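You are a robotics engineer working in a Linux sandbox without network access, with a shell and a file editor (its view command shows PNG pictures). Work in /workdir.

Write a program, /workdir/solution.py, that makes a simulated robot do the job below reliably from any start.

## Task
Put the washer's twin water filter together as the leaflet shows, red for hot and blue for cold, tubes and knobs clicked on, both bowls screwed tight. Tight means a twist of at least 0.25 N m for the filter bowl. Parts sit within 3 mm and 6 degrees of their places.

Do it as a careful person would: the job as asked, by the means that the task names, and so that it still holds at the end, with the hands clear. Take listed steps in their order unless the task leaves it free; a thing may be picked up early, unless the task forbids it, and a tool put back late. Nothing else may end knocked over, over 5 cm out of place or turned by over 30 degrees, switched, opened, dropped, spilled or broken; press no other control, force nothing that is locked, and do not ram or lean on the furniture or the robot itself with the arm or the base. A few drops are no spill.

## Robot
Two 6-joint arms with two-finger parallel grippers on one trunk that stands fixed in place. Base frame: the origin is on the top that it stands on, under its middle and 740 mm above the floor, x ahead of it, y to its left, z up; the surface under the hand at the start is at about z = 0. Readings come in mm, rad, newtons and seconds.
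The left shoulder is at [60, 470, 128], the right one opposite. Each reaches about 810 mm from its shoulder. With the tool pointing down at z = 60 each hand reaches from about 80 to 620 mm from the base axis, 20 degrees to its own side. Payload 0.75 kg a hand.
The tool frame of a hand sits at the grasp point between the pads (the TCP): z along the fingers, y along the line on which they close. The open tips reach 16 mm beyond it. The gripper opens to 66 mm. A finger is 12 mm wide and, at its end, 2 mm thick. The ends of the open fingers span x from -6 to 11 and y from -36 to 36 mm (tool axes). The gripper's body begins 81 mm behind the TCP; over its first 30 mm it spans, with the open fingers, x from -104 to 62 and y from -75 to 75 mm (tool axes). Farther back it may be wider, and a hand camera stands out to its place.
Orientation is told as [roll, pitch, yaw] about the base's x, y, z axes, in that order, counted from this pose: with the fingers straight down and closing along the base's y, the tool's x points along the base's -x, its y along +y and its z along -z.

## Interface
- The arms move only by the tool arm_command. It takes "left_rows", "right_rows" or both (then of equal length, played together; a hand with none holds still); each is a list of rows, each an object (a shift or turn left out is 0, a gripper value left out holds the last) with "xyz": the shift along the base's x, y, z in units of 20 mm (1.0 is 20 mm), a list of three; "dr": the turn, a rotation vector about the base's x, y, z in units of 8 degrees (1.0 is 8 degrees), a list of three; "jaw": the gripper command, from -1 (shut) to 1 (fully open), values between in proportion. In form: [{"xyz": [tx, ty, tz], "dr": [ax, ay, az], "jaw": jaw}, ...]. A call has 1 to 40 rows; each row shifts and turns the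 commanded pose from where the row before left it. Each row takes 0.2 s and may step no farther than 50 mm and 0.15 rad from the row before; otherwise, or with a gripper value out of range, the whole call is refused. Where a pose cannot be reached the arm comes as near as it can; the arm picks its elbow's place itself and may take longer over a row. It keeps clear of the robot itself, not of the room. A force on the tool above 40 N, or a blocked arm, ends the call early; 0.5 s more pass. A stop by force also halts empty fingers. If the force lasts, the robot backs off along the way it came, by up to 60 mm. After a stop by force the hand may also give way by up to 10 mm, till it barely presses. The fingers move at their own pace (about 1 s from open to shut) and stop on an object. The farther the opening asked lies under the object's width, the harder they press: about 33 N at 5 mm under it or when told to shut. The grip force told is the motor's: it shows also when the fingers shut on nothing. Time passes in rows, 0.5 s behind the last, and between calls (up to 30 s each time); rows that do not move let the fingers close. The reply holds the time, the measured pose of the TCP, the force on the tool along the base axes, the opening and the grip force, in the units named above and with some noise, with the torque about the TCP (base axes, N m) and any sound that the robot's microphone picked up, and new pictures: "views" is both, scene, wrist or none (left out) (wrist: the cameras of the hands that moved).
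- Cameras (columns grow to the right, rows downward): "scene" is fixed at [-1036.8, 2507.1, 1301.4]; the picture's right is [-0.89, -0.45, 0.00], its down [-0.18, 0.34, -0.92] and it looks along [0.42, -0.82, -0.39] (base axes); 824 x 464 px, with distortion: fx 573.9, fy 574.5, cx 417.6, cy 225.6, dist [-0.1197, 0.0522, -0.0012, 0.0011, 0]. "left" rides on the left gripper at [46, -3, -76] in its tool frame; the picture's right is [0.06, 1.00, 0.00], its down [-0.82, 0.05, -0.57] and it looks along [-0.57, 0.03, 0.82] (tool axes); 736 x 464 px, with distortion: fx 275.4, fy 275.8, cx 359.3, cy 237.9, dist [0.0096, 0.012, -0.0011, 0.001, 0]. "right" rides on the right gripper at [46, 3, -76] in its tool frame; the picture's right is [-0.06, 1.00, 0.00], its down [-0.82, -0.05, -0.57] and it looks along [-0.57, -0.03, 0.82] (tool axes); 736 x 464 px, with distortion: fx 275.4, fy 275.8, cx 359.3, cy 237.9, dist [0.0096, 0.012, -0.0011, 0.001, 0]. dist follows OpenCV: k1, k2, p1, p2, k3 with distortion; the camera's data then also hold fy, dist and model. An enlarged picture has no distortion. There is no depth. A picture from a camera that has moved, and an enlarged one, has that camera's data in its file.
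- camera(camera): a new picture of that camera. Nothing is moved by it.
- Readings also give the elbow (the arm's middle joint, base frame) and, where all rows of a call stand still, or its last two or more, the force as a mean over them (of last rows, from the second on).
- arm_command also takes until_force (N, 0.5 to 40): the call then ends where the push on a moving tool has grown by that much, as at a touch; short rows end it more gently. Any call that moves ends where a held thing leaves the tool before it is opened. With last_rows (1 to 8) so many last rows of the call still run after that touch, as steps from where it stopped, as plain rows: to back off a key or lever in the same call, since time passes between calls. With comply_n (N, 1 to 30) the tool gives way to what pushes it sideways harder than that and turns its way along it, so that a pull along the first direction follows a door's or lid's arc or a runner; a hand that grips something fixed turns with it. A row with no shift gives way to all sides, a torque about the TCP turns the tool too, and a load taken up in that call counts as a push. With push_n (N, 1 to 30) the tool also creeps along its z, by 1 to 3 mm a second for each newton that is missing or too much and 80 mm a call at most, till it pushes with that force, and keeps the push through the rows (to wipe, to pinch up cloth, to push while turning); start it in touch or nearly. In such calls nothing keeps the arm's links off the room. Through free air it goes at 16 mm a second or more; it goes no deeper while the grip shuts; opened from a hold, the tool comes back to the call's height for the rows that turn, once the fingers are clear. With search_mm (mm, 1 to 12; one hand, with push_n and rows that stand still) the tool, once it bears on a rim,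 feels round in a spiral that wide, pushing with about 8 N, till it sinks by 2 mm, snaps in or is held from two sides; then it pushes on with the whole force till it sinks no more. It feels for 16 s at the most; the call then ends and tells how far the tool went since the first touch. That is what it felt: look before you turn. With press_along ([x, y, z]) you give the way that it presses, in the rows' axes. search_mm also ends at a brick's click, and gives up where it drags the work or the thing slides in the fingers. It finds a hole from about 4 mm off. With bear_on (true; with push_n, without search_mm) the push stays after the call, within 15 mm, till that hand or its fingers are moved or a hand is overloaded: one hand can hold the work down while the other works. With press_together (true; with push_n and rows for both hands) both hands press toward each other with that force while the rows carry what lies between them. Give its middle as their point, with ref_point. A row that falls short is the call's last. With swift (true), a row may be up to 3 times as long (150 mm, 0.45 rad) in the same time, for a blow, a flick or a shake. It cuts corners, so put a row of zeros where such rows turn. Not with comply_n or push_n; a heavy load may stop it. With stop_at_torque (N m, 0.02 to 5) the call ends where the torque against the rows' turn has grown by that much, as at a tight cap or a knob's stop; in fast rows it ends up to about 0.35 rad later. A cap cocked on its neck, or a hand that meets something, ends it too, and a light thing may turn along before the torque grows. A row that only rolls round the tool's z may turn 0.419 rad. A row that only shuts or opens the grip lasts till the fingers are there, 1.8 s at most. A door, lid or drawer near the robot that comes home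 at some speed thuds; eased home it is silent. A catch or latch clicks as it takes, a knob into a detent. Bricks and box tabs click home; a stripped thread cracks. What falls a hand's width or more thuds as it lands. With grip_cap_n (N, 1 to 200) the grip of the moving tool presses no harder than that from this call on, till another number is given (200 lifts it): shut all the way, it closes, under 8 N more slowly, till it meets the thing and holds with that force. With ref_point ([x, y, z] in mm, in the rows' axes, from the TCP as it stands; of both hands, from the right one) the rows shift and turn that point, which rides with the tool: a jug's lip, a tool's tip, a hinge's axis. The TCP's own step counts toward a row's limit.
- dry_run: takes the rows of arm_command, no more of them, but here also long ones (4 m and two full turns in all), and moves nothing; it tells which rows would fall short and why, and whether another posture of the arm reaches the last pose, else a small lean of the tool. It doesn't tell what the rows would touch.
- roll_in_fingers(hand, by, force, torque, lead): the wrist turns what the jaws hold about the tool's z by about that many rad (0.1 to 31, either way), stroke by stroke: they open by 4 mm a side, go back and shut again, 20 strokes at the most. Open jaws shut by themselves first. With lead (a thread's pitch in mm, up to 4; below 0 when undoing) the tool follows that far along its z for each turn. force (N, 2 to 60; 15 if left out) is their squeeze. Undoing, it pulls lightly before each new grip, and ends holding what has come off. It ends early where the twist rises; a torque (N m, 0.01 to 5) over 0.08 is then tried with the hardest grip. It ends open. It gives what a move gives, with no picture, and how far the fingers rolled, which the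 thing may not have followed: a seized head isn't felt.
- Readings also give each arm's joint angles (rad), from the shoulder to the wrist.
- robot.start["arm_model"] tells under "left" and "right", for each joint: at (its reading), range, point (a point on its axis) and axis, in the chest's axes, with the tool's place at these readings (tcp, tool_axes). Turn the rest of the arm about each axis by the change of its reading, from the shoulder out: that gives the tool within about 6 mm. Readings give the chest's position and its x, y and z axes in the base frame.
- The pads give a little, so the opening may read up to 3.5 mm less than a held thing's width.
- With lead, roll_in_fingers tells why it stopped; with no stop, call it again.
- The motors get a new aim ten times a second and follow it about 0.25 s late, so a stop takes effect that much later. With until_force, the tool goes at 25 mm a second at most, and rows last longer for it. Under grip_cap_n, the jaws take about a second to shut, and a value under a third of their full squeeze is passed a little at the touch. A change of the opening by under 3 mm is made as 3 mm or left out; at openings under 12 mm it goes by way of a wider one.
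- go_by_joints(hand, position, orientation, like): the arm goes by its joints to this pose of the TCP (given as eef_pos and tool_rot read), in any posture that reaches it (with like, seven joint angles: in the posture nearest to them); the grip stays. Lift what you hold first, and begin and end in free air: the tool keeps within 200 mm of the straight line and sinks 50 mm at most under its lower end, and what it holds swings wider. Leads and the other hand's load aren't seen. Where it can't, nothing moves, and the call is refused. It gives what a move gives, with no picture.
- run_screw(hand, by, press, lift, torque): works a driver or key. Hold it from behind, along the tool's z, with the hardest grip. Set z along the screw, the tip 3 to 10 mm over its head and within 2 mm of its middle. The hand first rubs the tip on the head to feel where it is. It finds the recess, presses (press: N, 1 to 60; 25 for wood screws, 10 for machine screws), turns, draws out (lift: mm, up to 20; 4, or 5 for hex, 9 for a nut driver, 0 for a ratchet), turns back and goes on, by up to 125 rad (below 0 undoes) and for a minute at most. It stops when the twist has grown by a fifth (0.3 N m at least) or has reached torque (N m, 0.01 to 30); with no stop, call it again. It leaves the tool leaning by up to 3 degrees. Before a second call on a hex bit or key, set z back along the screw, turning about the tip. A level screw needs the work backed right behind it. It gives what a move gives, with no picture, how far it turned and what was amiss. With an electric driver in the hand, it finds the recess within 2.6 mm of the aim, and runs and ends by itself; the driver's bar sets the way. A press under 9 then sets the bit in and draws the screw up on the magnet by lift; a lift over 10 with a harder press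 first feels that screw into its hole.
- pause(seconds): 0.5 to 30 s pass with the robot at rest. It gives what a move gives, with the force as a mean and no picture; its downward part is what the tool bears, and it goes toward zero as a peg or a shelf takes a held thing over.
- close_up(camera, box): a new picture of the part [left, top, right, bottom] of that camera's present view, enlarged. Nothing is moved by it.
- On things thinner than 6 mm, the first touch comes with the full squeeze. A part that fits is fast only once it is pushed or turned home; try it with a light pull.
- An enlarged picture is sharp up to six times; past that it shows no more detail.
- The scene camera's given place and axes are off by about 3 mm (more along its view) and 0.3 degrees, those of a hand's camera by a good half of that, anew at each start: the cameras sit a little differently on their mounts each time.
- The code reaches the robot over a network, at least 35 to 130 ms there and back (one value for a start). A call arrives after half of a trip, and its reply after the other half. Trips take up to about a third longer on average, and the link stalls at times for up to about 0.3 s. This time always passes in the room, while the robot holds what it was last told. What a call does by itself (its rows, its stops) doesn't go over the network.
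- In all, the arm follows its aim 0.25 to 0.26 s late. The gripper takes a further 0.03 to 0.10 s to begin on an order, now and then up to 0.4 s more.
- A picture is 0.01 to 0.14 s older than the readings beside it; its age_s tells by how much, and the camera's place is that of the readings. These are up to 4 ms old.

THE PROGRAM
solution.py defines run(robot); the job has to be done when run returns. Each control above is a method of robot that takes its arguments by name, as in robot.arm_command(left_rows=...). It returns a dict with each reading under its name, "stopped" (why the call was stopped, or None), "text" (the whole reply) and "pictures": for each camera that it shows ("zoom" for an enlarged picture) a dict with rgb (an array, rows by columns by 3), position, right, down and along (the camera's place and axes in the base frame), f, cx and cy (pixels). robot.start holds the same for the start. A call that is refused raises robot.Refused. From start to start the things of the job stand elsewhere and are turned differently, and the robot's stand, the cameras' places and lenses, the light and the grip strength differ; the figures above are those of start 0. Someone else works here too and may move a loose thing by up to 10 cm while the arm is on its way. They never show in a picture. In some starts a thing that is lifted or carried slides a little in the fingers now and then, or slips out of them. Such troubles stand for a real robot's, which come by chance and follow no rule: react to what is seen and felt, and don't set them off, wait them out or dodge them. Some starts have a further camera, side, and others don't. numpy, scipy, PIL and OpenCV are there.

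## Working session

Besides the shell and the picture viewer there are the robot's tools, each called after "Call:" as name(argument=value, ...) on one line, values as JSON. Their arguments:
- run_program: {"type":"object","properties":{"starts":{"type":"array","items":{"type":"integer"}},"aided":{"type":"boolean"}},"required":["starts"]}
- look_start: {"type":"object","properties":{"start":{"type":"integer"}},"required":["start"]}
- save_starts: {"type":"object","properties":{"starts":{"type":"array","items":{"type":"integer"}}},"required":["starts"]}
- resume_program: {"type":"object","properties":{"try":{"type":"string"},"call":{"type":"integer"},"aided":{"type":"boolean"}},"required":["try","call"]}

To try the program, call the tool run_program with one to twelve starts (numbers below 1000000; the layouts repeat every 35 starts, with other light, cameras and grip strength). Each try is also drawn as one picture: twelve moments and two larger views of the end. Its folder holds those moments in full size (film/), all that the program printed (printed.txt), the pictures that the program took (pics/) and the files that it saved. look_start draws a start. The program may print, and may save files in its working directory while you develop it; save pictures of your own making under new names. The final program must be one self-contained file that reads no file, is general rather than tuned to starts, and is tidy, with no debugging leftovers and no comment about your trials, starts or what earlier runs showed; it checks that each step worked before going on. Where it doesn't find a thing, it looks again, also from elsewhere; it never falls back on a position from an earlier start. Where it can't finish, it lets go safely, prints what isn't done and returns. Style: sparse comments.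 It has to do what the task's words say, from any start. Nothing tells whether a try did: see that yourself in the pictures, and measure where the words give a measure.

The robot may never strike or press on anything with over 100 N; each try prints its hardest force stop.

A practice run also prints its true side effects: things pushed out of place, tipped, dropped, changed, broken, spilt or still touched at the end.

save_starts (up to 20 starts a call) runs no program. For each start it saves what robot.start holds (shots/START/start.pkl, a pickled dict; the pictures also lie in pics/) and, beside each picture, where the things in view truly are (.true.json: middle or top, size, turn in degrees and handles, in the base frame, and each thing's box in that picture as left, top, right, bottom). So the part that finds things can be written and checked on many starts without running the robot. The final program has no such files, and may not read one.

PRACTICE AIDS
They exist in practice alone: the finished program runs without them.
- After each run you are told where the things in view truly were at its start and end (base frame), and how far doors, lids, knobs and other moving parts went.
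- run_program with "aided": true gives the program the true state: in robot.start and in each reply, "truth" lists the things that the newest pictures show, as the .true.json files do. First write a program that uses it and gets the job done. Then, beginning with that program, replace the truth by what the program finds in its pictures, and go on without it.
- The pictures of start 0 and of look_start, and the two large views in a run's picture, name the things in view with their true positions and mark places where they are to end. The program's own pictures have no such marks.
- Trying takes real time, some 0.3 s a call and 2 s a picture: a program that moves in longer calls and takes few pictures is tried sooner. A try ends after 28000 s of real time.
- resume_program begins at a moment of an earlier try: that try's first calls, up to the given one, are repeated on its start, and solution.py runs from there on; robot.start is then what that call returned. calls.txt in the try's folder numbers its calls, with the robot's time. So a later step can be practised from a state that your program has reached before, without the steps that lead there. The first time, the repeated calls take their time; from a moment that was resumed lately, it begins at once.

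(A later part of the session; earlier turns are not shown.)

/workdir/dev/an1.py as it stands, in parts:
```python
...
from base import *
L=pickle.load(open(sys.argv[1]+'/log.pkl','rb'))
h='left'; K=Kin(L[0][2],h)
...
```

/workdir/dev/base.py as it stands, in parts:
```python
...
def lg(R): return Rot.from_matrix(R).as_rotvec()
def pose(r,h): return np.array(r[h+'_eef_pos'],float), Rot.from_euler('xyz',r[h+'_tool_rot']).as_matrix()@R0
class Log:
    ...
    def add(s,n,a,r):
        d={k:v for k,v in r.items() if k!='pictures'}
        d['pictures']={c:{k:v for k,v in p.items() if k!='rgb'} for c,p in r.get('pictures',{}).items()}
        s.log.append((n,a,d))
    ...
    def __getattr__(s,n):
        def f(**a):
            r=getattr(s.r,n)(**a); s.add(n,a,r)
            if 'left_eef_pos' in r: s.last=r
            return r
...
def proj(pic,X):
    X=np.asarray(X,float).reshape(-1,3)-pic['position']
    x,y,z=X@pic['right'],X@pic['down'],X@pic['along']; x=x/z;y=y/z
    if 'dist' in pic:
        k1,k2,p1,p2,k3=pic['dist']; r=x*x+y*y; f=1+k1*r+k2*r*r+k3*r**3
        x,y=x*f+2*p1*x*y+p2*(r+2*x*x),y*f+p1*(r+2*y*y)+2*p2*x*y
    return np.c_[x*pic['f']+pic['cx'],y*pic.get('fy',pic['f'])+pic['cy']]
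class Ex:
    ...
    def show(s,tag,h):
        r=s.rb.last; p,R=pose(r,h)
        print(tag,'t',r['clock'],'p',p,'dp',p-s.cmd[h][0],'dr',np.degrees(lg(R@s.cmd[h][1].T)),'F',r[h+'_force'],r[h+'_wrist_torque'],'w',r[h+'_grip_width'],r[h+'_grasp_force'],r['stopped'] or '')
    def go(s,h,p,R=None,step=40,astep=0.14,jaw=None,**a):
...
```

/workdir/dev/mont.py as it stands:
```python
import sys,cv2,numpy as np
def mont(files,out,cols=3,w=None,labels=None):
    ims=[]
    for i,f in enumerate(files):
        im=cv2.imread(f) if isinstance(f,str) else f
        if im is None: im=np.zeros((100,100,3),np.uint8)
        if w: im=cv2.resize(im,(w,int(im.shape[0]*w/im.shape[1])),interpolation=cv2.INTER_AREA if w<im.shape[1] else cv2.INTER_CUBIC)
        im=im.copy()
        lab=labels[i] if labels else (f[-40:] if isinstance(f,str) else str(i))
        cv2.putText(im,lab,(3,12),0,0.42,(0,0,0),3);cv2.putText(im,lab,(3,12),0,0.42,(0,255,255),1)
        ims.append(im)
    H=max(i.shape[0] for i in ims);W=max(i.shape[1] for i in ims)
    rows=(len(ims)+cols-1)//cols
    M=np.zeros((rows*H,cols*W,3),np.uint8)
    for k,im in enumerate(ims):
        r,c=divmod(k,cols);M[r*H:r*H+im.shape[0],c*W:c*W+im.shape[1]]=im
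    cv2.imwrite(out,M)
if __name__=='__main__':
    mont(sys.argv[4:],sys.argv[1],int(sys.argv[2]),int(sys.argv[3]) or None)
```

View /workdir/dev/m.png

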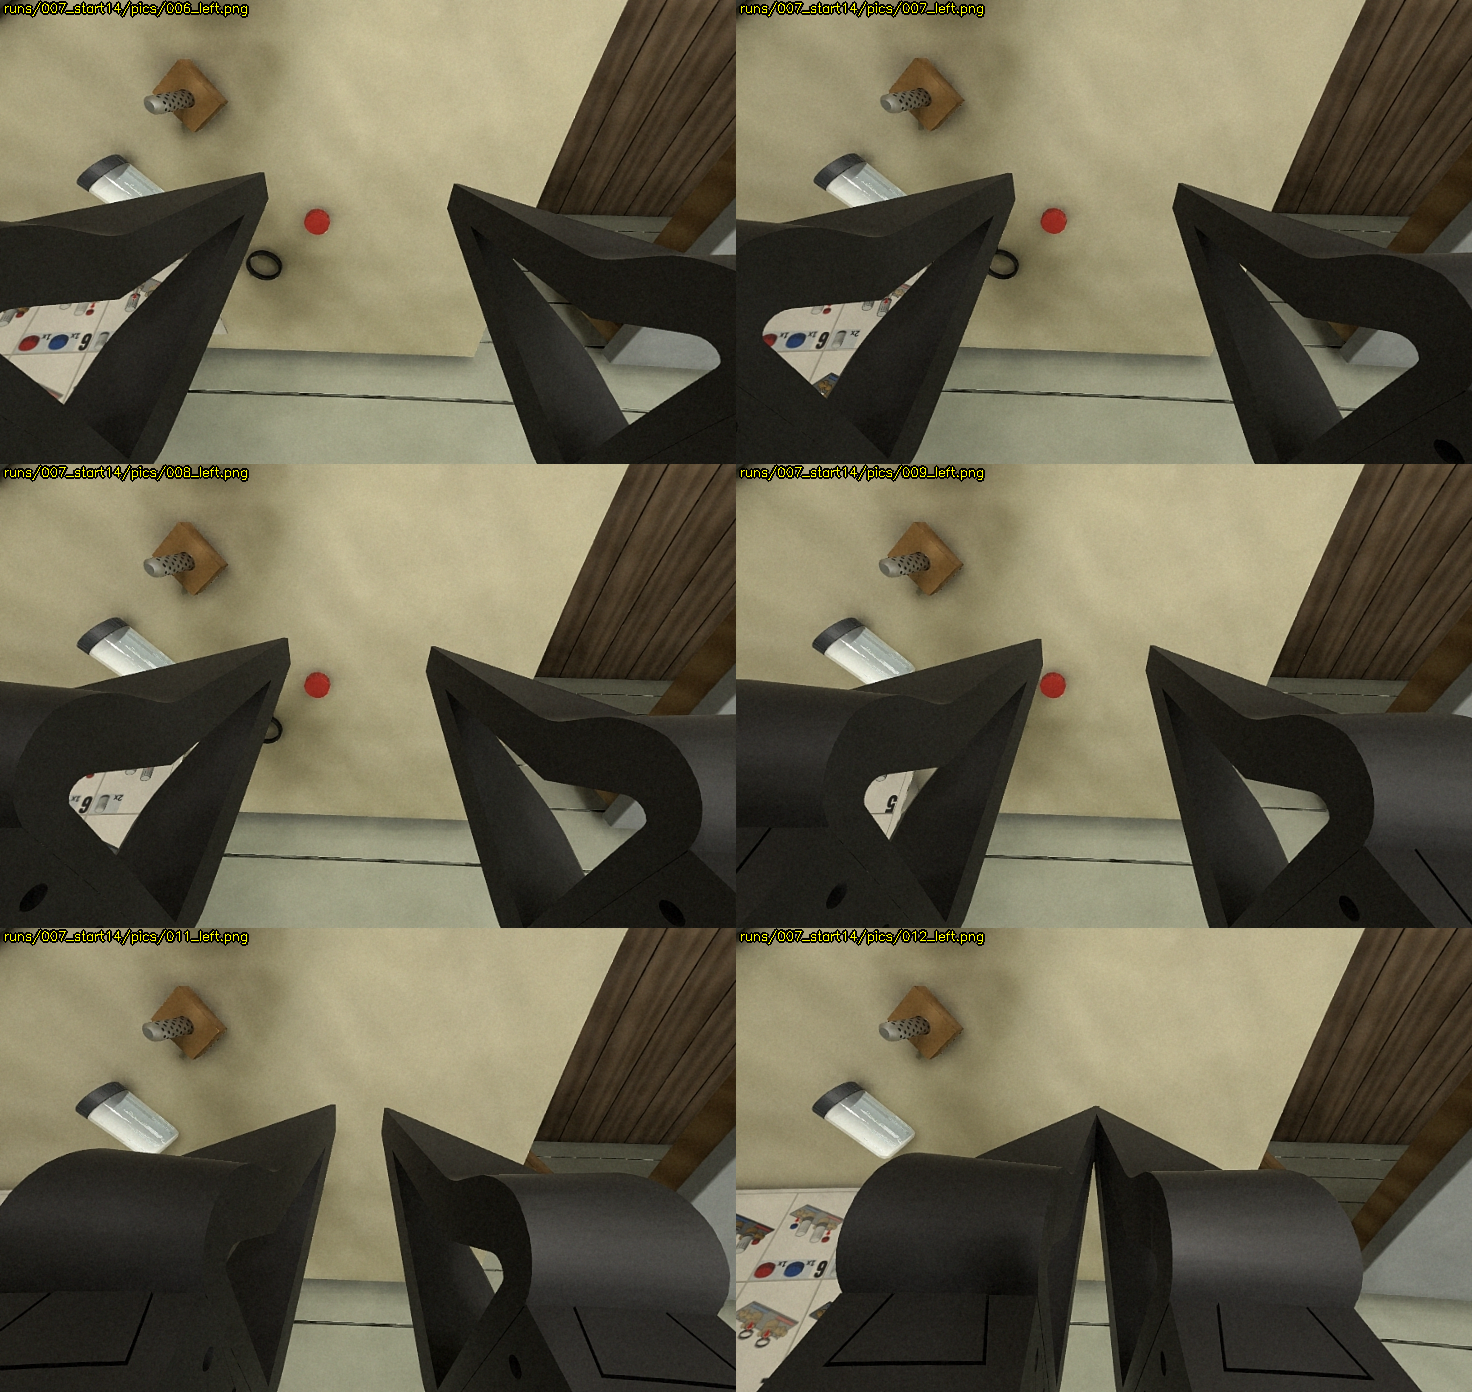

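```bash
cd /workdir; mkdir -p src; cat > src/a_head.py <<'E'
"""Assembles the twin water filter: seals, tubes, cartridges, bowls, knobs.

The arms' own readings are off by degrees, so everything is measured with the hand cameras:
the manifold serves as a calibration target, and each part is fitted with a model of its outline.
"""
import itertools
from collections import namedtuple

import cv2
import numpy as np

X, Y, Z = np.eye(3)
DOWN = np.diag([-1.0, 1.0, -1.0])
DEG = np.pi / 180


def norm(v):
    return float(np.linalg.norm(v))


def unit(v):
    v = np.asarray(v, float)
    return v / (np.linalg.norm(v, axis=-1, keepdims=True) + 1e-12)


def rot(v):
    return cv2.Rodrigues(np.asarray(v, float))[0]


def rotvec(R):
    w = np.array([R[2, 1] - R[1, 2], R[0, 2] - R[2, 0], R[1, 0] - R[0, 1]]) / 2
    if np.trace(R) < -0.9:
        return cv2.Rodrigues(R)[0].ravel()
    return unit(w) * np.arctan2(norm(w), (np.trace(R) - 1) / 2)


def angle(a, b):
    return float(np.arccos(np.clip(unit(a) @ unit(b), -1, 1)))


def turn_onto(a, b):
    w = np.cross(a, b)
    if norm(w) < 1e-9:
        w = np.cross(a, X if abs(a[0]) < 0.9 else Y)
    return rot(unit(w) * angle(a, b))


def flat(v):
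    return np.array([v[0], v[1], 0.0])


def frame(R=np.eye(3), p=(0, 0, 0)):
    T = np.eye(4)
    T[:3, :3], T[:3, 3] = R, p
    return T


def inv(T):
    return frame(T[:3, :3].T, -T[:3, :3].T @ T[:3, 3])


def apply(T, P):
    return np.asarray(P, float) @ T[:3, :3].T + T[:3, 3]


def shifted(T, d):
    return frame(T[:3, :3], T[:3, 3] + d)


def nudge(d):
    return frame(rot(d[3:]), d[:3])


def offset(T):
    return np.r_[T[:3, 3], rotvec(T[:3, :3])]


def squared(R):
    u, _, vt = np.linalg.svd(R)
    return u @ vt


def spread(*sigmas):
    """Information matrix from three shifts in mm and three turns in degrees."""
    return np.diag(1 / (np.array(sigmas, float) * [1, 1, 1, DEG, DEG, DEG]) ** 2)

E
cat > src/b_vision.py <<'E'

# Colour features, on pictures scaled so that the table is (1, 1, 1). Each peaks on its own material.
RED, BLUE, BRASS = np.array([1.0, -1, 0]), np.array([-1.0, 0, 1]), np.array([1.0, 0, -1])
BLACK, PLATE = np.array([-0.33, -0.33, -0.33]), np.array([-1.0, -0.3, 0.7])

# A solid is a cylinder: foot, axis, radius, length.
Solid = namedtuple("Solid", "foot axis radius length")
# Outline points with their tangents, the way to the side where the feature is lower, and the feature.
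Outline = namedtuple("Outline", "points tangents outward features")


def moved(T, s):
    return Solid(apply(T, s.foot), T[:3, :3] @ s.axis, s.radius, s.length)


def blocked(eye, points, solids, beyond=1.0):
    """Which sight lines from the eye, up to `beyond` times the way to the points, pass through a solid."""
    hit = np.zeros(len(points), bool)
    d = points - eye
    for s in solids:
        e = eye - s.foot
        ez, dz = e @ s.axis, d @ s.axis + 1e-9
        er, dr = e - ez * s.axis, d - dz[:, None] * s.axis
        a, b = (dr * dr).sum(1) + 1e-9, dr @ er
        disc = b * b - a * (er @ er - s.radius ** 2)
        root = np.sqrt(np.maximum(disc, 0))
        ends = np.sort([-ez / dz, (s.length - ez) / dz], axis=0)
        near = np.maximum(np.maximum((-b - root) / a, ends[0]), 0)
        far = np.minimum(np.minimum((-b + root) / a, ends[1]), beyond)
        hit |= (disc > 0) & (near < far)
    return hit


def join(parts):
    return Outline(*(np.concatenate(column) for column in zip(*parts)))


def subset(outline, keep):
    return Outline(*(column[keep] for column in outline))


def segment(a, b, outward, feature, step=4.0):
    a, b = np.array(a, float), np.array(b, float)
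    n = max(2, int(norm(b - a) / step))
    ones = np.ones((n, 1))
    return Outline(a + (np.arange(n)[:, None] + 0.5) / n * (b - a), ones * unit(b - a), ones * outward, ones * feature)


def lathe(profile, eye, step=3.0):
    """Visible edges of a body of revolution about z.

    The profile runs anticlockwise through (radius, height, feature of the face that follows).
    """
    parts, faces = [], []
    for (r0, z0, feature), (r1, z1, _) in zip(profile, profile[1:]):
        faces.append((unit([z1 - z0, r0 - r1]), unit([r1 - r0, z1 - z0]), feature))
    heading, away = np.arctan2(eye[1], eye[0]), np.hypot(eye[0], eye[1]) + 1e-9
    for i, (r, z, _) in enumerate(profile[:-1]):
        normal, along, feature = faces[i]
        if feature is not None and abs(normal[0]) > 1e-6:
            c = (r - (eye[2] - z) * normal[1] / normal[0]) / away
            for a in (heading + np.arccos(c), heading - np.arccos(c)) if abs(c) < 1 else ():
                e = np.array([np.cos(a), np.sin(a), 0])
                r1, z1 = profile[i + 1][:2]
                if np.hypot(r1 - r, z1 - z) > step:
                    parts.append(segment(r * e + z * Z, r1 * e + z1 * Z, normal[0] * e + normal[1] * Z, feature, step))
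        if i == 0:
            continue
        a = np.linspace(0, 2 * np.pi, max(12, int(2 * np.pi * r / step)), endpoint=False)
        e = np.c_[np.cos(a), np.sin(a), 0 * a]
        points, tangents = r * e + z * Z, np.c_[-e[:, 1], e[:, 0], 0 * a]
        pair = faces[i - 1], faces[i]
        front = [((n[0] * e + n[1] * Z) * (eye - points)).sum(1) > 0 for n, _, _ in pair]
        convex = pair[0][1] @ pair[1][0] > 0
        for k, sign in ((0, 1), (1, -1)):
            _, way, own = pair[k]
            other = pair[1 - k][2]
            if own is None:
                continue
            keep = front[k] & ~front[1 - k] & convex
            if other is None:
                keep = keep | (front[0] & front[1])
            outward = sign * (way[0] * e + way[1] * Z)
            parts.append(subset(Outline(points, tangents, outward, np.tile(own, (len(a), 1))), keep))
    return join(parts)


def carried(T, outline):
    R = T[:3, :3]
    return Outline(apply(T, outline.points), outline.tangents @ R.T, outline.outward @ R.T, outline.features)


# The manifold's frame lies under the middle of its plate, x towards COLD, y away from the labels.
HEAD, VALVE = 58.0, 128.0
SHOULDER, NECK_TOP, SPIGOT_TOP, STEM_TOP = 41.0, 61.0, 56.5, 59.0
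SIDES = {"red": -1, "blue": 1}
LABEL = (32.5, 147.5, -56.4, -35.4)


def brass_solids():
    solids = []
    for s in (-1, 1):
        solids += [Solid(np.array([s * HEAD, 0, 10]), Z, 31, 29.5), Solid(np.array([s * HEAD, 0, 39]), Z, 23.6, 22),
                   Solid(np.array([s * VALVE, 0, 10]), Z, 15.9, 25), Solid(np.array([s * VALVE, 0, 35]), Z, 10, 11),
                   Solid(np.array([s * HEAD, 0, 25.2]), s * X, 11.3, 100),
                   Solid(np.array([s * HEAD, 0, 25.2]), Y, 11.3, 58)]
    return solids


BRASS_SOLIDS = brass_solids()


def manifold_outline(eye):
    plate, brass = [], []
    for n, half, across in ((X, 160, 60), (-X, 160, 60), (Y, 60, 160), (-Y, 60, 160)):
        middle = n * (half - 0.6) + Z * (0.6 if eye @ n > half else 9.4)
        side = np.cross(Z, n) * (across - 3)
        plate.append(segment(middle - side, middle + side, unit(n + (-Z if eye @ n > half else Z)), PLATE, 5))
    u0, u1, v0, v1 = LABEL
    for s, feature in ((-1, RED), (1, BLUE)):
        a, b, c, d = (np.array([s * u, v, 10.2]) for u, v in ((u0, v0), (u1, v0), (u1, v1), (u0, v1)))
        plate += [segment(a, b, -Y, feature, 3), segment(b, c, s * X, feature, 2),
                  segment(c, d, Y, feature, 3), segment(d, a, -s * X, feature, 2)]
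    for s in BRASS_SOLIDS:
        T = frame(turn_onto(Z, s.axis), s.foot)
        profile = [(0, 0, BRASS), (s.radius, 0, BRASS), (s.radius, s.length, BRASS), (0, s.length, None)]
        brass.append(carried(T, lathe(profile, apply(inv(T), eye))))
    plate, brass = join(plate), join(brass)
    slim = [Solid(s.foot + 0.5 * s.axis, s.axis, s.radius - 0.5, s.length - 1) for s in BRASS_SOLIDS]
    wide = [s._replace(radius=s.radius + 1) for s in BRASS_SOLIDS]
    return join([subset(plate, ~blocked(eye, plate.points, wide)),
                 subset(brass, ~blocked(eye, brass.points, slim, 3))])


Fit = namedtuple("Fit", "pose support seen information")


class Shot:
    """A hand camera's picture. Poses of models are given in the camera's frame."""

    def __init__(self, picture, tone, mount, opening):
        self.image = cv2.GaussianBlur(picture["rgb"].astype(np.float32), (0, 0), 0.8) / np.float32(tone)
        self.focal = np.array([picture["f"], picture.get("fy", picture["f"])], float)
        self.centre = np.array([picture["cx"], picture["cy"]], float)
        self.dist = np.array(picture.get("dist", np.zeros(5)), float)
        self.free = np.ones(self.image.shape[:2], np.uint8)
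        for side in (-1, 1):
            edge = np.array([[11.5, -1, 17], [-4, -1, 17], [-25, -1, -50], [-25, 400, -50], [26, 400, -49],
                             [23, 9, -47]]) * [1, side, 1] + [0, side * opening / 2, 0]
            corners = self.pinhole(apply(inv(mount), edge))
            cv2.fillPoly(self.free, [np.round(np.clip(corners, -2e4, 2e4)).astype(np.int32)], 0)
        self.free = cv2.erode(self.free, np.ones((7, 7), np.uint8), borderValue=0)

    def pinhole(self, P):
        return P[:, :2] / np.maximum(P[:, 2:], 1) * self.focal + self.centre

    def project(self, P):
        P = np.reshape(P, (-1, 3))
        x, y = np.clip(P[:, :2] / np.maximum(P[:, 2:], 1e-3), -3, 3).T
        k1, k2, p1, p2, k3 = self.dist
        r = x * x + y * y
        gain = 1 + r * (k1 + r * (k2 + r * k3))
        u = x * gain + 2 * p1 * x * y + p2 * (r + 2 * x * x)
        v = y * gain + p1 * (r + 2 * y * y) + 2 * p2 * x * y
        return np.c_[u, v] * self.focal + self.centre

    def rays(self, pixels):
        K = np.array([[self.focal[0], 0, self.centre[0]], [0, self.focal[1], self.centre[1]], [0, 0, 1]])
        xy = cv2.undistortPoints(np.array(pixels, float).reshape(-1, 1, 2), K, self.dist).reshape(-1, 2)
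        return unit(np.c_[xy, np.ones(len(xy))])

    @staticmethod
    def sample(image, pixels, mode=cv2.INTER_LINEAR):
        grid = np.float32(pixels if pixels.ndim == 3 else pixels[:, None])
        values = cv2.remap(image, grid, None, mode, borderValue=0)
        return values if pixels.ndim == 3 else values[:, 0]

    def shows(self, P):
        return (self.sample(self.free, self.project(P), cv2.INTER_NEAREST) > 0) & (np.reshape(P, (-1, 3))[:, 2] > 15)

    def edges(self, outline_of, pose, reach, solids=(), least=0.02):
        """The model's outline points in view, their normals in the picture, and where an edge was found on each."""
        eye = inv(pose)[:3, 3]
        outline = outline_of(eye)
        P = apply(pose, outline.points)
        if len(P):
            keep = self.shows(P) & ~blocked(np.zeros(3), P, solids)
            outline, P = subset(outline, keep), P[keep]
        if len(P) < 5:
            return None
        at = self.project(P)
        tangent = unit(self.project(P + 0.1 * outline.tangents @ pose[:3, :3].T) - at)
        normal = np.c_[tangent[:, 1], -tangent[:, 0]]
        normal *= np.sign(((self.project(P + 0.1 * outline.outward @ pose[:3, :3].T) - at) * normal).sum(1))[:, None]
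        steps = np.arange(-reach - 1.5, reach + 1.6, 0.5)
        lines = at[:, None] + normal[:, None] * steps[:, None]
        colours = sum(self.sample(self.image, lines + k * tangent[:, None]) for k in (-1.2, 0, 1.2)) / 3
        values = (colours * outline.features[:, None]).sum(2)
        fall = (values[:, :-4] - values[:, 4:]) / 2
        fall *= self.sample(self.free, lines[:, 2:-2], cv2.INTER_NEAREST)
        before, here, after, steps = fall[:, :-2], fall[:, 1:-1], fall[:, 2:], steps[3:-3]
        merit = np.where((here >= before) & (here > after), here, 0) * np.exp(-0.7 * (steps / reach) ** 2)
        rows, best = np.arange(len(P)), merit.argmax(1)
        a, b, c = before[rows, best], here[rows, best], after[rows, best]
        gap = steps[best] + 0.25 * np.clip((a - c) / (a - 2 * b + c - 1e-9), -1, 1)
        strength = np.where(merit[rows, best] > 0, np.clip(b / least - 1, 0, 1), 0)
        return outline.points, normal, at + normal * gap[:, None], strength

    def align(self, outline_of, pose, prior, reaches, solids=(), least=0.02, start=None):
        """Moves a model from `start` onto the picture's edges; `prior` ties it to `pose` in its own axes."""
        expected, pose = pose, pose if start is None else start
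        for reach in reaches:
            found = self.edges(outline_of, pose, reach, solids, least)
            if found is None:
                return Fit(expected, 0.0, 0, np.zeros((6, 6)))
            points, normal, target, strength = found
            for scale in (0.6 * reach, 0.4 * reach, 0.3 * reach):
                P = apply(pose, points)
                miss = ((self.project(P) - target) * normal).sum(1)
                pull = np.c_[normal, -(normal * P[:, :2]).sum(1) / P[:, 2]] * self.focal[0] / P[:, 2:] @ pose[:3, :3]
                J = np.c_[pull, np.cross(points, pull)]
                weight = strength / (1 + (miss / scale) ** 2) ** 2 / (1 + 0.1 * reach ** 2)
                information = J.T @ (J * weight[:, None])
                away = offset(inv(expected) @ pose)
                pose = pose @ nudge(-np.linalg.solve(information + prior, J.T @ (weight * miss) + prior @ away))
        return Fit(pose, float(np.mean(strength * (np.abs(miss) < 1.2))), len(points), information)

E
cat > dev/vis.py <<'E'
import sys,glob,json,pickle,os
sys.path.insert(0,'/workdir/dev')
from mont import mont
_src=''.join(open(f).read() for f in sorted(glob.glob('/workdir/src/[a-z]_*.py')))
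exec(compile(_src,'/workdir/built.py','exec'),globals()); open('/workdir/built.py','w').write(_src)
np.set_printoptions(precision=2,suppress=True,linewidth=220)
def load(f):
    f=f.replace('.png','').replace('.json','')
    p=json.load(open(f+'.json')); p={k:(np.array(v) if isinstance(v,list) else v) for k,v in p.items()}
    p['rgb']=cv2.imread(f+'.png')[...,::-1].copy(); p['name']=f; return p
def campose(p): return frame(squared(np.c_[p['right'],p['down'],p['along']]),p['position'])
def toolpose(r,h):
    a=r[h+'_tool_rot']; return frame(rot(Z*a[2])@rot(Y*a[1])@rot(X*a[0])@DOWN,r[h+'_eef_pos'])
def overlay(shot,items,sc=1,mask=True,tone=140):
    im=np.clip(shot.image*np.array([1,.92,.72])*tone,0,255).astype(np.uint8)[...,::-1]
    im=cv2.resize(im,None,fx=sc,fy=sc,interpolation=cv2.INTER_CUBIC)
    if mask:
        cs,_=cv2.findContours(cv2.resize(shot.free,None,fx=sc,fy=sc,interpolation=cv2.INTER_NEAREST),cv2.RETR_LIST,cv2.CHAIN_APPROX_SIMPLE); cv2.drawContours(im,cs,-1,(255,0,255),1)
    for it in items:
        f,pose=it[:2]; e=shot.edges(f,pose,2,it[2] if len(it)>2 else (),it[3] if len(it)>3 else .02)
        if e is None: continue
        u=shot.project(apply(pose,e[0])); miss=np.abs(((u-e[2])*e[1]).sum(1))
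        for p,s,m in zip(u,e[3],miss): cv2.circle(im,tuple(np.round(((p+.5)*sc-.5)*16).astype(int).tolist()),14,(0,255,0) if s>.5 and m<1.2 else (0,0,255),-1,cv2.LINE_AA,4)
    return im
def runshots(d):
    """(hand, reply, picture) for every hand picture of a logged run"""
    L=pickle.load(open(d+'/log.pkl','rb')); files={h:sorted(glob.glob(f'{d}/pics/*_{h}.png')) for h in('left','right')}; k={'left':0,'right':0}; last=None
    for n,a,r in L:
        if 'left_eef_pos' in r: last=r
        for h in r['pictures']:
            if h in k: yield h,last,files[h][k[h]]; k[h]+=1
E
cat > dev/t1.py <<'E'
from vis import *
d=sys.argv[1]; out=[]
S=list(runshots(d)); L=pickle.load(open(d+'/log.pkl','rb')); tr=L[0][2]['truth']; print(type(tr))
for h,r,f in S[:20]:
    p=load(f); m=inv(toolpose(r,h))@campose(p); print(h,m[:3,3],np.degrees(rotvec(m[:3,:3])),p['rgb'][420:460,5:60].mean((0,1)),np.median(p['rgb'][:170].reshape(-1,3),0))
    if len(out)<6 and len(out)+2<=S.index((h,r,f)): out.append(overlay(Shot(p,[150,140,110],m,r[h+'_grip_width']),[]))
mont(out,'dev/m.png',3,600)
E
python3 dev/t1.py runs/007_start14
```

```text
<class 'list'>
right [ 45.75   2.16 -76.07] [-26.79 -28.53  90.25] [23.71 24.38 22.33] [115. 113.  90.]
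left [ 46.17  -3.41 -76.73] [-28.02 -26.48  83.66] [26.01 24.97 20.1 ] [146. 137. 109.]
left [ 46.27  -3.47 -76.5 ] [-28.09 -26.5   83.68] [31.98 31.34 25.05] [166. 157. 123.]
left [ 46.07  -3.58 -76.47] [-28.06 -26.41  83.69] [30.06 29.54 23.76] [157. 149. 116.]
left [ 46.07  -3.52 -76.48] [-28.   -26.43  83.67] [26.69 26.11 21.2 ] [163. 155. 121.]
left [ 46.32  -3.27 -76.09] [-28.01 -26.51  83.65] [31.16 30.13 24.68] [163. 154. 120.]
left [ 46.32  -3.27 -76.09] [-28.04 -26.46  83.66] [29.66 28.12 23.19] [156. 148. 116.]
left [ 46.32  -3.32 -76.09] [-28.04 -26.45  83.65] [128.45 123.07 106.65] [159. 151. 118.]
left [ 46.35  -2.19 -76.4 ] [-28.17 -26.47  83.59] [21.39 20.09 14.66] [113.  99.  77.]
left [ 46.13  -2.04 -76.58] [-28.09 -26.41  83.67] [25.74 24.34 18.27] [149. 136. 102.]
left [ 45.83  -2.94 -76.17] [-28.03 -26.5   83.64] [23.39 22.27 16.78] [120. 109.  84.]
left [ 47.02  -3.61 -76.25] [-28.04 -26.45  83.62] [25.62 23.86 18.24] [136. 122.  99.]
left [ 46.48  -3.55 -76.26] [-28.05 -26.47  83.68] [35.34 34.4  27.74] [167. 152. 122.]
left [ 45.83  -2.57 -76.57] [-28.02 -26.47  83.63] [23.53 22.78 17.17] [146. 138. 108.]
left [ 46.28  -2.29 -76.48] [-28.17 -26.55  83.67] [20.08 19.16 13.82] [127. 116.  86.]
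left [ 45.88  -2.76 -76.16] [-28.06 -26.44  83.71] [23.95 22.55 16.63] [111. 102.  79.]
left [ 46.29  -2.3  -76.56] [-28.13 -26.53  83.64] [21.63 20.71 14.73] [138. 127.  95.]
left [ 45.58  -2.43 -76.11] [-28.03 -26.49  83.58] [22.45 21.55 15.97] [111.  98.  77.]
left [ 46.83  -2.35 -76.35] [-28.07 -26.46  83.66] [21.7  19.7  14.95] [129. 121.  92.]
left [ 46.63  -2.15 -76.21] [-28.1  -26.48  83.68] [22.47 20.8  15.39] [119. 110.  82.]
```

View /workdir/dev/m.png

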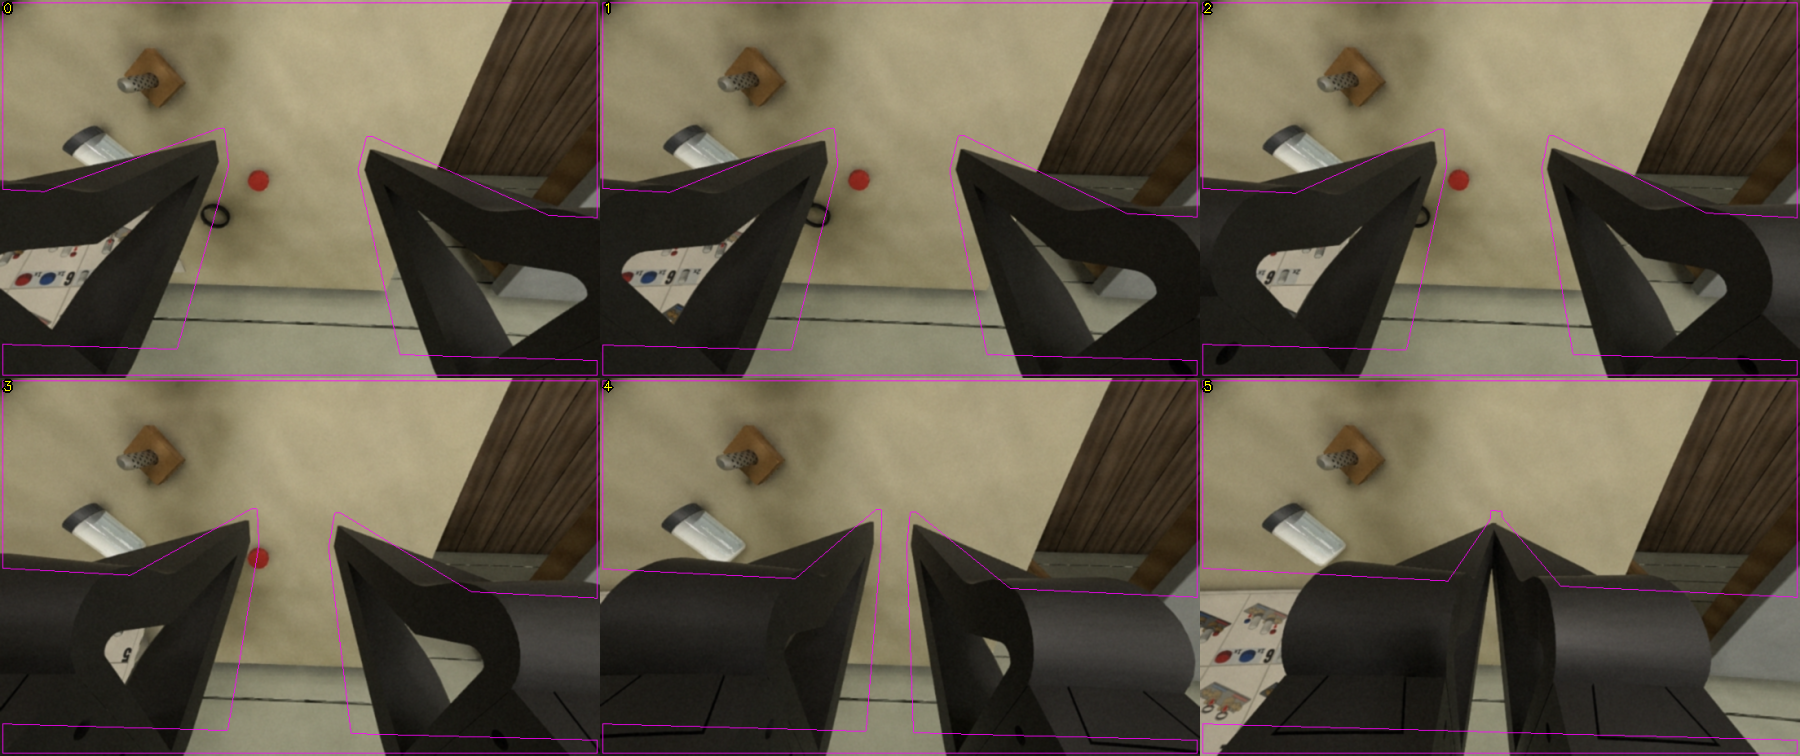

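```bash
cd /workdir; cat > dev/fing.py <<'E'
from vis import *
from scipy.optimize import least_squares
NOM={}
data=[]
for d in sorted(glob.glob('runs/007_*')):
    S=list(runshots(d))
    for h in('left','right'):
        ss=[s for s in S if s[0]==h]; ms=[inv(toolpose(r,h))@campose(load(f)) for _,r,f in ss]
        m=frame(squared(np.mean([x[:3,:3] for x in ms],0)),np.mean([x[:3,3] for x in ms],0)); NOM[h]=m
        shots=[]
        for _,r,f in ss[1:7]:
            p=load(f); s=Shot(p,np.median(p['rgb'][:170].reshape(-1,3),0),m,r[h+'_grip_width']); s.free[:]=1; shots.append((s,r[h+'_grip_width']))
        data.append((d,h,m,shots)); print(d,h,m[:3,3],m[:3,:3].T.round(4).tolist(),[w for s,w in shots])
g0=np.array([10,1.5,14, 27.7,14,-46, 10,0,14,-2,0,14, -2,0,14,-12.4,1,-59, 29,-50.])
def lines(g,w):
    out=[]
    for s in(-1,1):
        f=lambda p:np.array([p[0],s*(p[1]+w/2),p[2]])
        a,b=f(g[0:3]),f(g[3:6]); out.append(segment(a+.05*(b-a),a+.85*(b-a),X+Z,BLACK,100)._replace(**dict(zip(Outline._fields,seg(a,b,.06,.85,20,X+Z)))))
        if w>5:
            out.append(seg(f(g[6:9]),f(g[9:12]),.2,.8,5,-s*Y)); out.append(seg(f(g[12:15]),f(g[15:18]),.06,.9,24,-s*Y))
        out.append(seg(f([g[18],20,g[19]]),f([g[18],26,g[19]]),0,1,6,X+Z))
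    return join(out)
def seg(a,b,t0,t1,n,o):
    t=np.linspace(t0,t1,n)[:,None]; e=np.ones((n,1)); return Outline(a+t*(b-a),e*unit(b-a),e*o,e*BLACK)
x=np.r_[g0,np.zeros(6*len(data))]
for reach in(14,10,6,4,3,2):
    obs=[]
    for i,(d,h,m,shots) in enumerate(data):
        T=inv(frame(m[:3,:3]@rot(x[20+6*i+3:20+6*i+6]),m[:3,3]+x[20+6*i:20+6*i+3]))
        for s,w in shots:
            O=lines(x[:20],w); P=apply(T,O.points); keep=s.shows(P); e=s.edges(lambda eye:O,T,reach,(),.03); obs.append((i,s,w,keep,e))
    def res(x):
        r=[(x[:20]-g0)/10,[(x[2]-15)*10,(x[5]+46)*10,(x[8]-x[2])*10,(x[11]-x[2])*10,(x[14]-x[2])*10,(x[17]+59)*10,(x[6]-x[0])*10,(x[9]-x[12])*10],(x[20:].reshape(-1,6)/[1.5,1.5,1.5,.003,.003,.003]).ravel()]
        for i,s,w,keep,e in obs:
            m=data[i][2]; T=inv(frame(m[:3,:3]@rot(x[20+6*i+3:20+6*i+6]),m[:3,3]+x[20+6*i:20+6*i+3]))
            r.append(((s.project(apply(T,lines(x[:20],w).points[keep]))-e[2])*e[1]).sum(1)*e[3]*.5)
        return np.concatenate(r)
    sol=least_squares(res,x,loss='cauchy',f_scale=max(1,reach/5),x_scale=np.r_[np.ones(20),np.tile([1,1,1,.003,.003,.003],len(data))],max_nfev=8); x=sol.x
    print(reach,np.median(np.abs(sol.fun)),x[:20])
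print(x[20:].reshape(-1,6)*[1,1,1,57,57,57])
out=[]
for i,s,w,keep,e in obs[12:18]:
    m=data[i][2]; T=inv(frame(m[:3,:3]@rot(x[20+6*i+3:20+6*i+6]),m[:3,3]+x[20+6*i:20+6*i+3])); out.append(overlay(s,[(lambda eye:lines(x[:20],w),T)],mask=False))
mont(out,'dev/m.png',3,600)
E
time python3 dev/fing.py
```

```text
runs/007_start1 left [ 46.35  -3.09 -76.25] [[0.0603, 0.9982, 0.0004], [-0.8167, 0.0495, -0.5749], [-0.5738, 0.0344, 0.8182]] [65.9, 57.9, 49.9, 38.1, 17.0, 0.0]
runs/007_start1 right [ 46.36   2.4  -76.14] [[-0.0596, 0.9982, 0.0001], [-0.8169, -0.0487, -0.5748], [-0.5737, -0.0344, 0.8183]] [65.9, 57.9, 49.9, 38.1, 17.0, 0.0]
runs/007_start14 left [ 46.28  -2.8  -76.35] [[0.0592, 0.9982, 0.0002], [-0.8167, 0.0486, -0.5751], [-0.5741, 0.0339, 0.8181]] [66.0, 58.0, 50.0, 38.0, 17.0, 0.0]
runs/007_start14 right [ 46.51   2.19 -76.09] [[-0.0604, 0.9982, -0.0001], [-0.817, -0.0495, -0.5746], [-0.5735, -0.0347, 0.8185]] [66.0, 58.0, 50.0, 38.0, 17.0, 0.0]
runs/007_start20 left [ 46.49  -3.03 -76.35] [[0.0601, 0.9982, 0.0002], [-0.8167, 0.0493, -0.575], [-0.574, 0.0344, 0.8181]] [66.0, 58.0, 49.9, 38.0, 17.0, 0.0]
runs/007_start20 right [ 46.58   3.03 -76.06] [[-0.0597, 0.9982, -0.0003], [-0.8167, -0.049, -0.575], [-0.574, -0.0341, 0.8181]] [66.0, 58.0, 49.9, 38.0, 17.0, 0.0]
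runs/007_start3 left [ 46.91  -2.86 -76.24] [[0.0595, 0.9982, 0.0], [-0.8171, 0.0487, -0.5745], [-0.5735, 0.0341, 0.8185]] [65.9, 58.0, 50.0, 38.2, 16.9, 0.0]
runs/007_start3 right [ 46.75   3.15 -76.01] [[-0.0603, 0.9982, -0.0003], [-0.8169, -0.0495, -0.5747], [-0.5736, -0.0344, 0.8184]] [65.9, 58.0, 50.0, 38.2, 16.9, 0.0]
14 0.30046477787607406 [  9.72   3.11  14.5   25.85  18.72 -45.88   9.68  -0.51  14.49  -2.8   -0.41  14.49  -3.54   1.21  14.46 -20.11   4.54 -58.88  29.89 -49.24]
10 0.09975944471016052 [  9.42   0.43  16.8   22.95  25.05 -46.     9.43  -0.16  16.77  -0.86   0.33  16.76  -1.21   0.15  16.78 -27.46   7.26 -59.67  28.24 -46.79]
6 0.08909528869408168 [  9.32  -0.34  15.11  21.31  27.09 -46.     9.32  -0.12  15.12 -22.     0.82  15.12  -1.35  -0.08  15.11 -25.88   6.81 -51.38  25.62 -44.33]
4 0.08511298418637843 [  9.13  -0.39  16.98  21.48  27.9  -46.     9.13  -0.99  16.98   0.53   2.23  16.98  -1.35  -0.11  16.98 -29.33   7.69 -59.    25.78 -43.15]
3 0.08023225951713996 [  9.32  -0.49  16.94  21.43  28.24 -46.     9.31  -0.03  16.94  -1.26   0.38  16.93  -1.15  -0.17  16.94 -29.14   7.72 -59.    25.81 -43.01]
2 0.07774926635452253 [  9.21  -0.52  16.63  21.25  28.13 -46.     9.21  -0.08  16.63   0.28  -0.17  16.63  -1.42  -0.11  16.63 -29.06   7.65 -59.    25.41 -42.88]
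[[ 2.22  1.08 -1.22  0.02  0.11 -0.16]
 [ 0.01  2.03  3.07  0.05 -0.11 -0.09]
 [-0.    0.05  2.56  0.1   0.19  0.08]
 [ 1.1   0.46 -1.38  0.03 -0.14  0.02]
 [ 0.57  0.16 -0.73 -0.07  0.36  0.2 ]
 [-1.33 -2.16  2.65 -0.08 -0.15 -0.13]
 [-1.22  0.57 -1.83 -0.01  0.17 -0.06]
 [ 0.01  0.85 -1.01 -0.12 -0.12 -0.1 ]]
real	0m32.462s
user	0m35.058s
sys	0m0.499s
```

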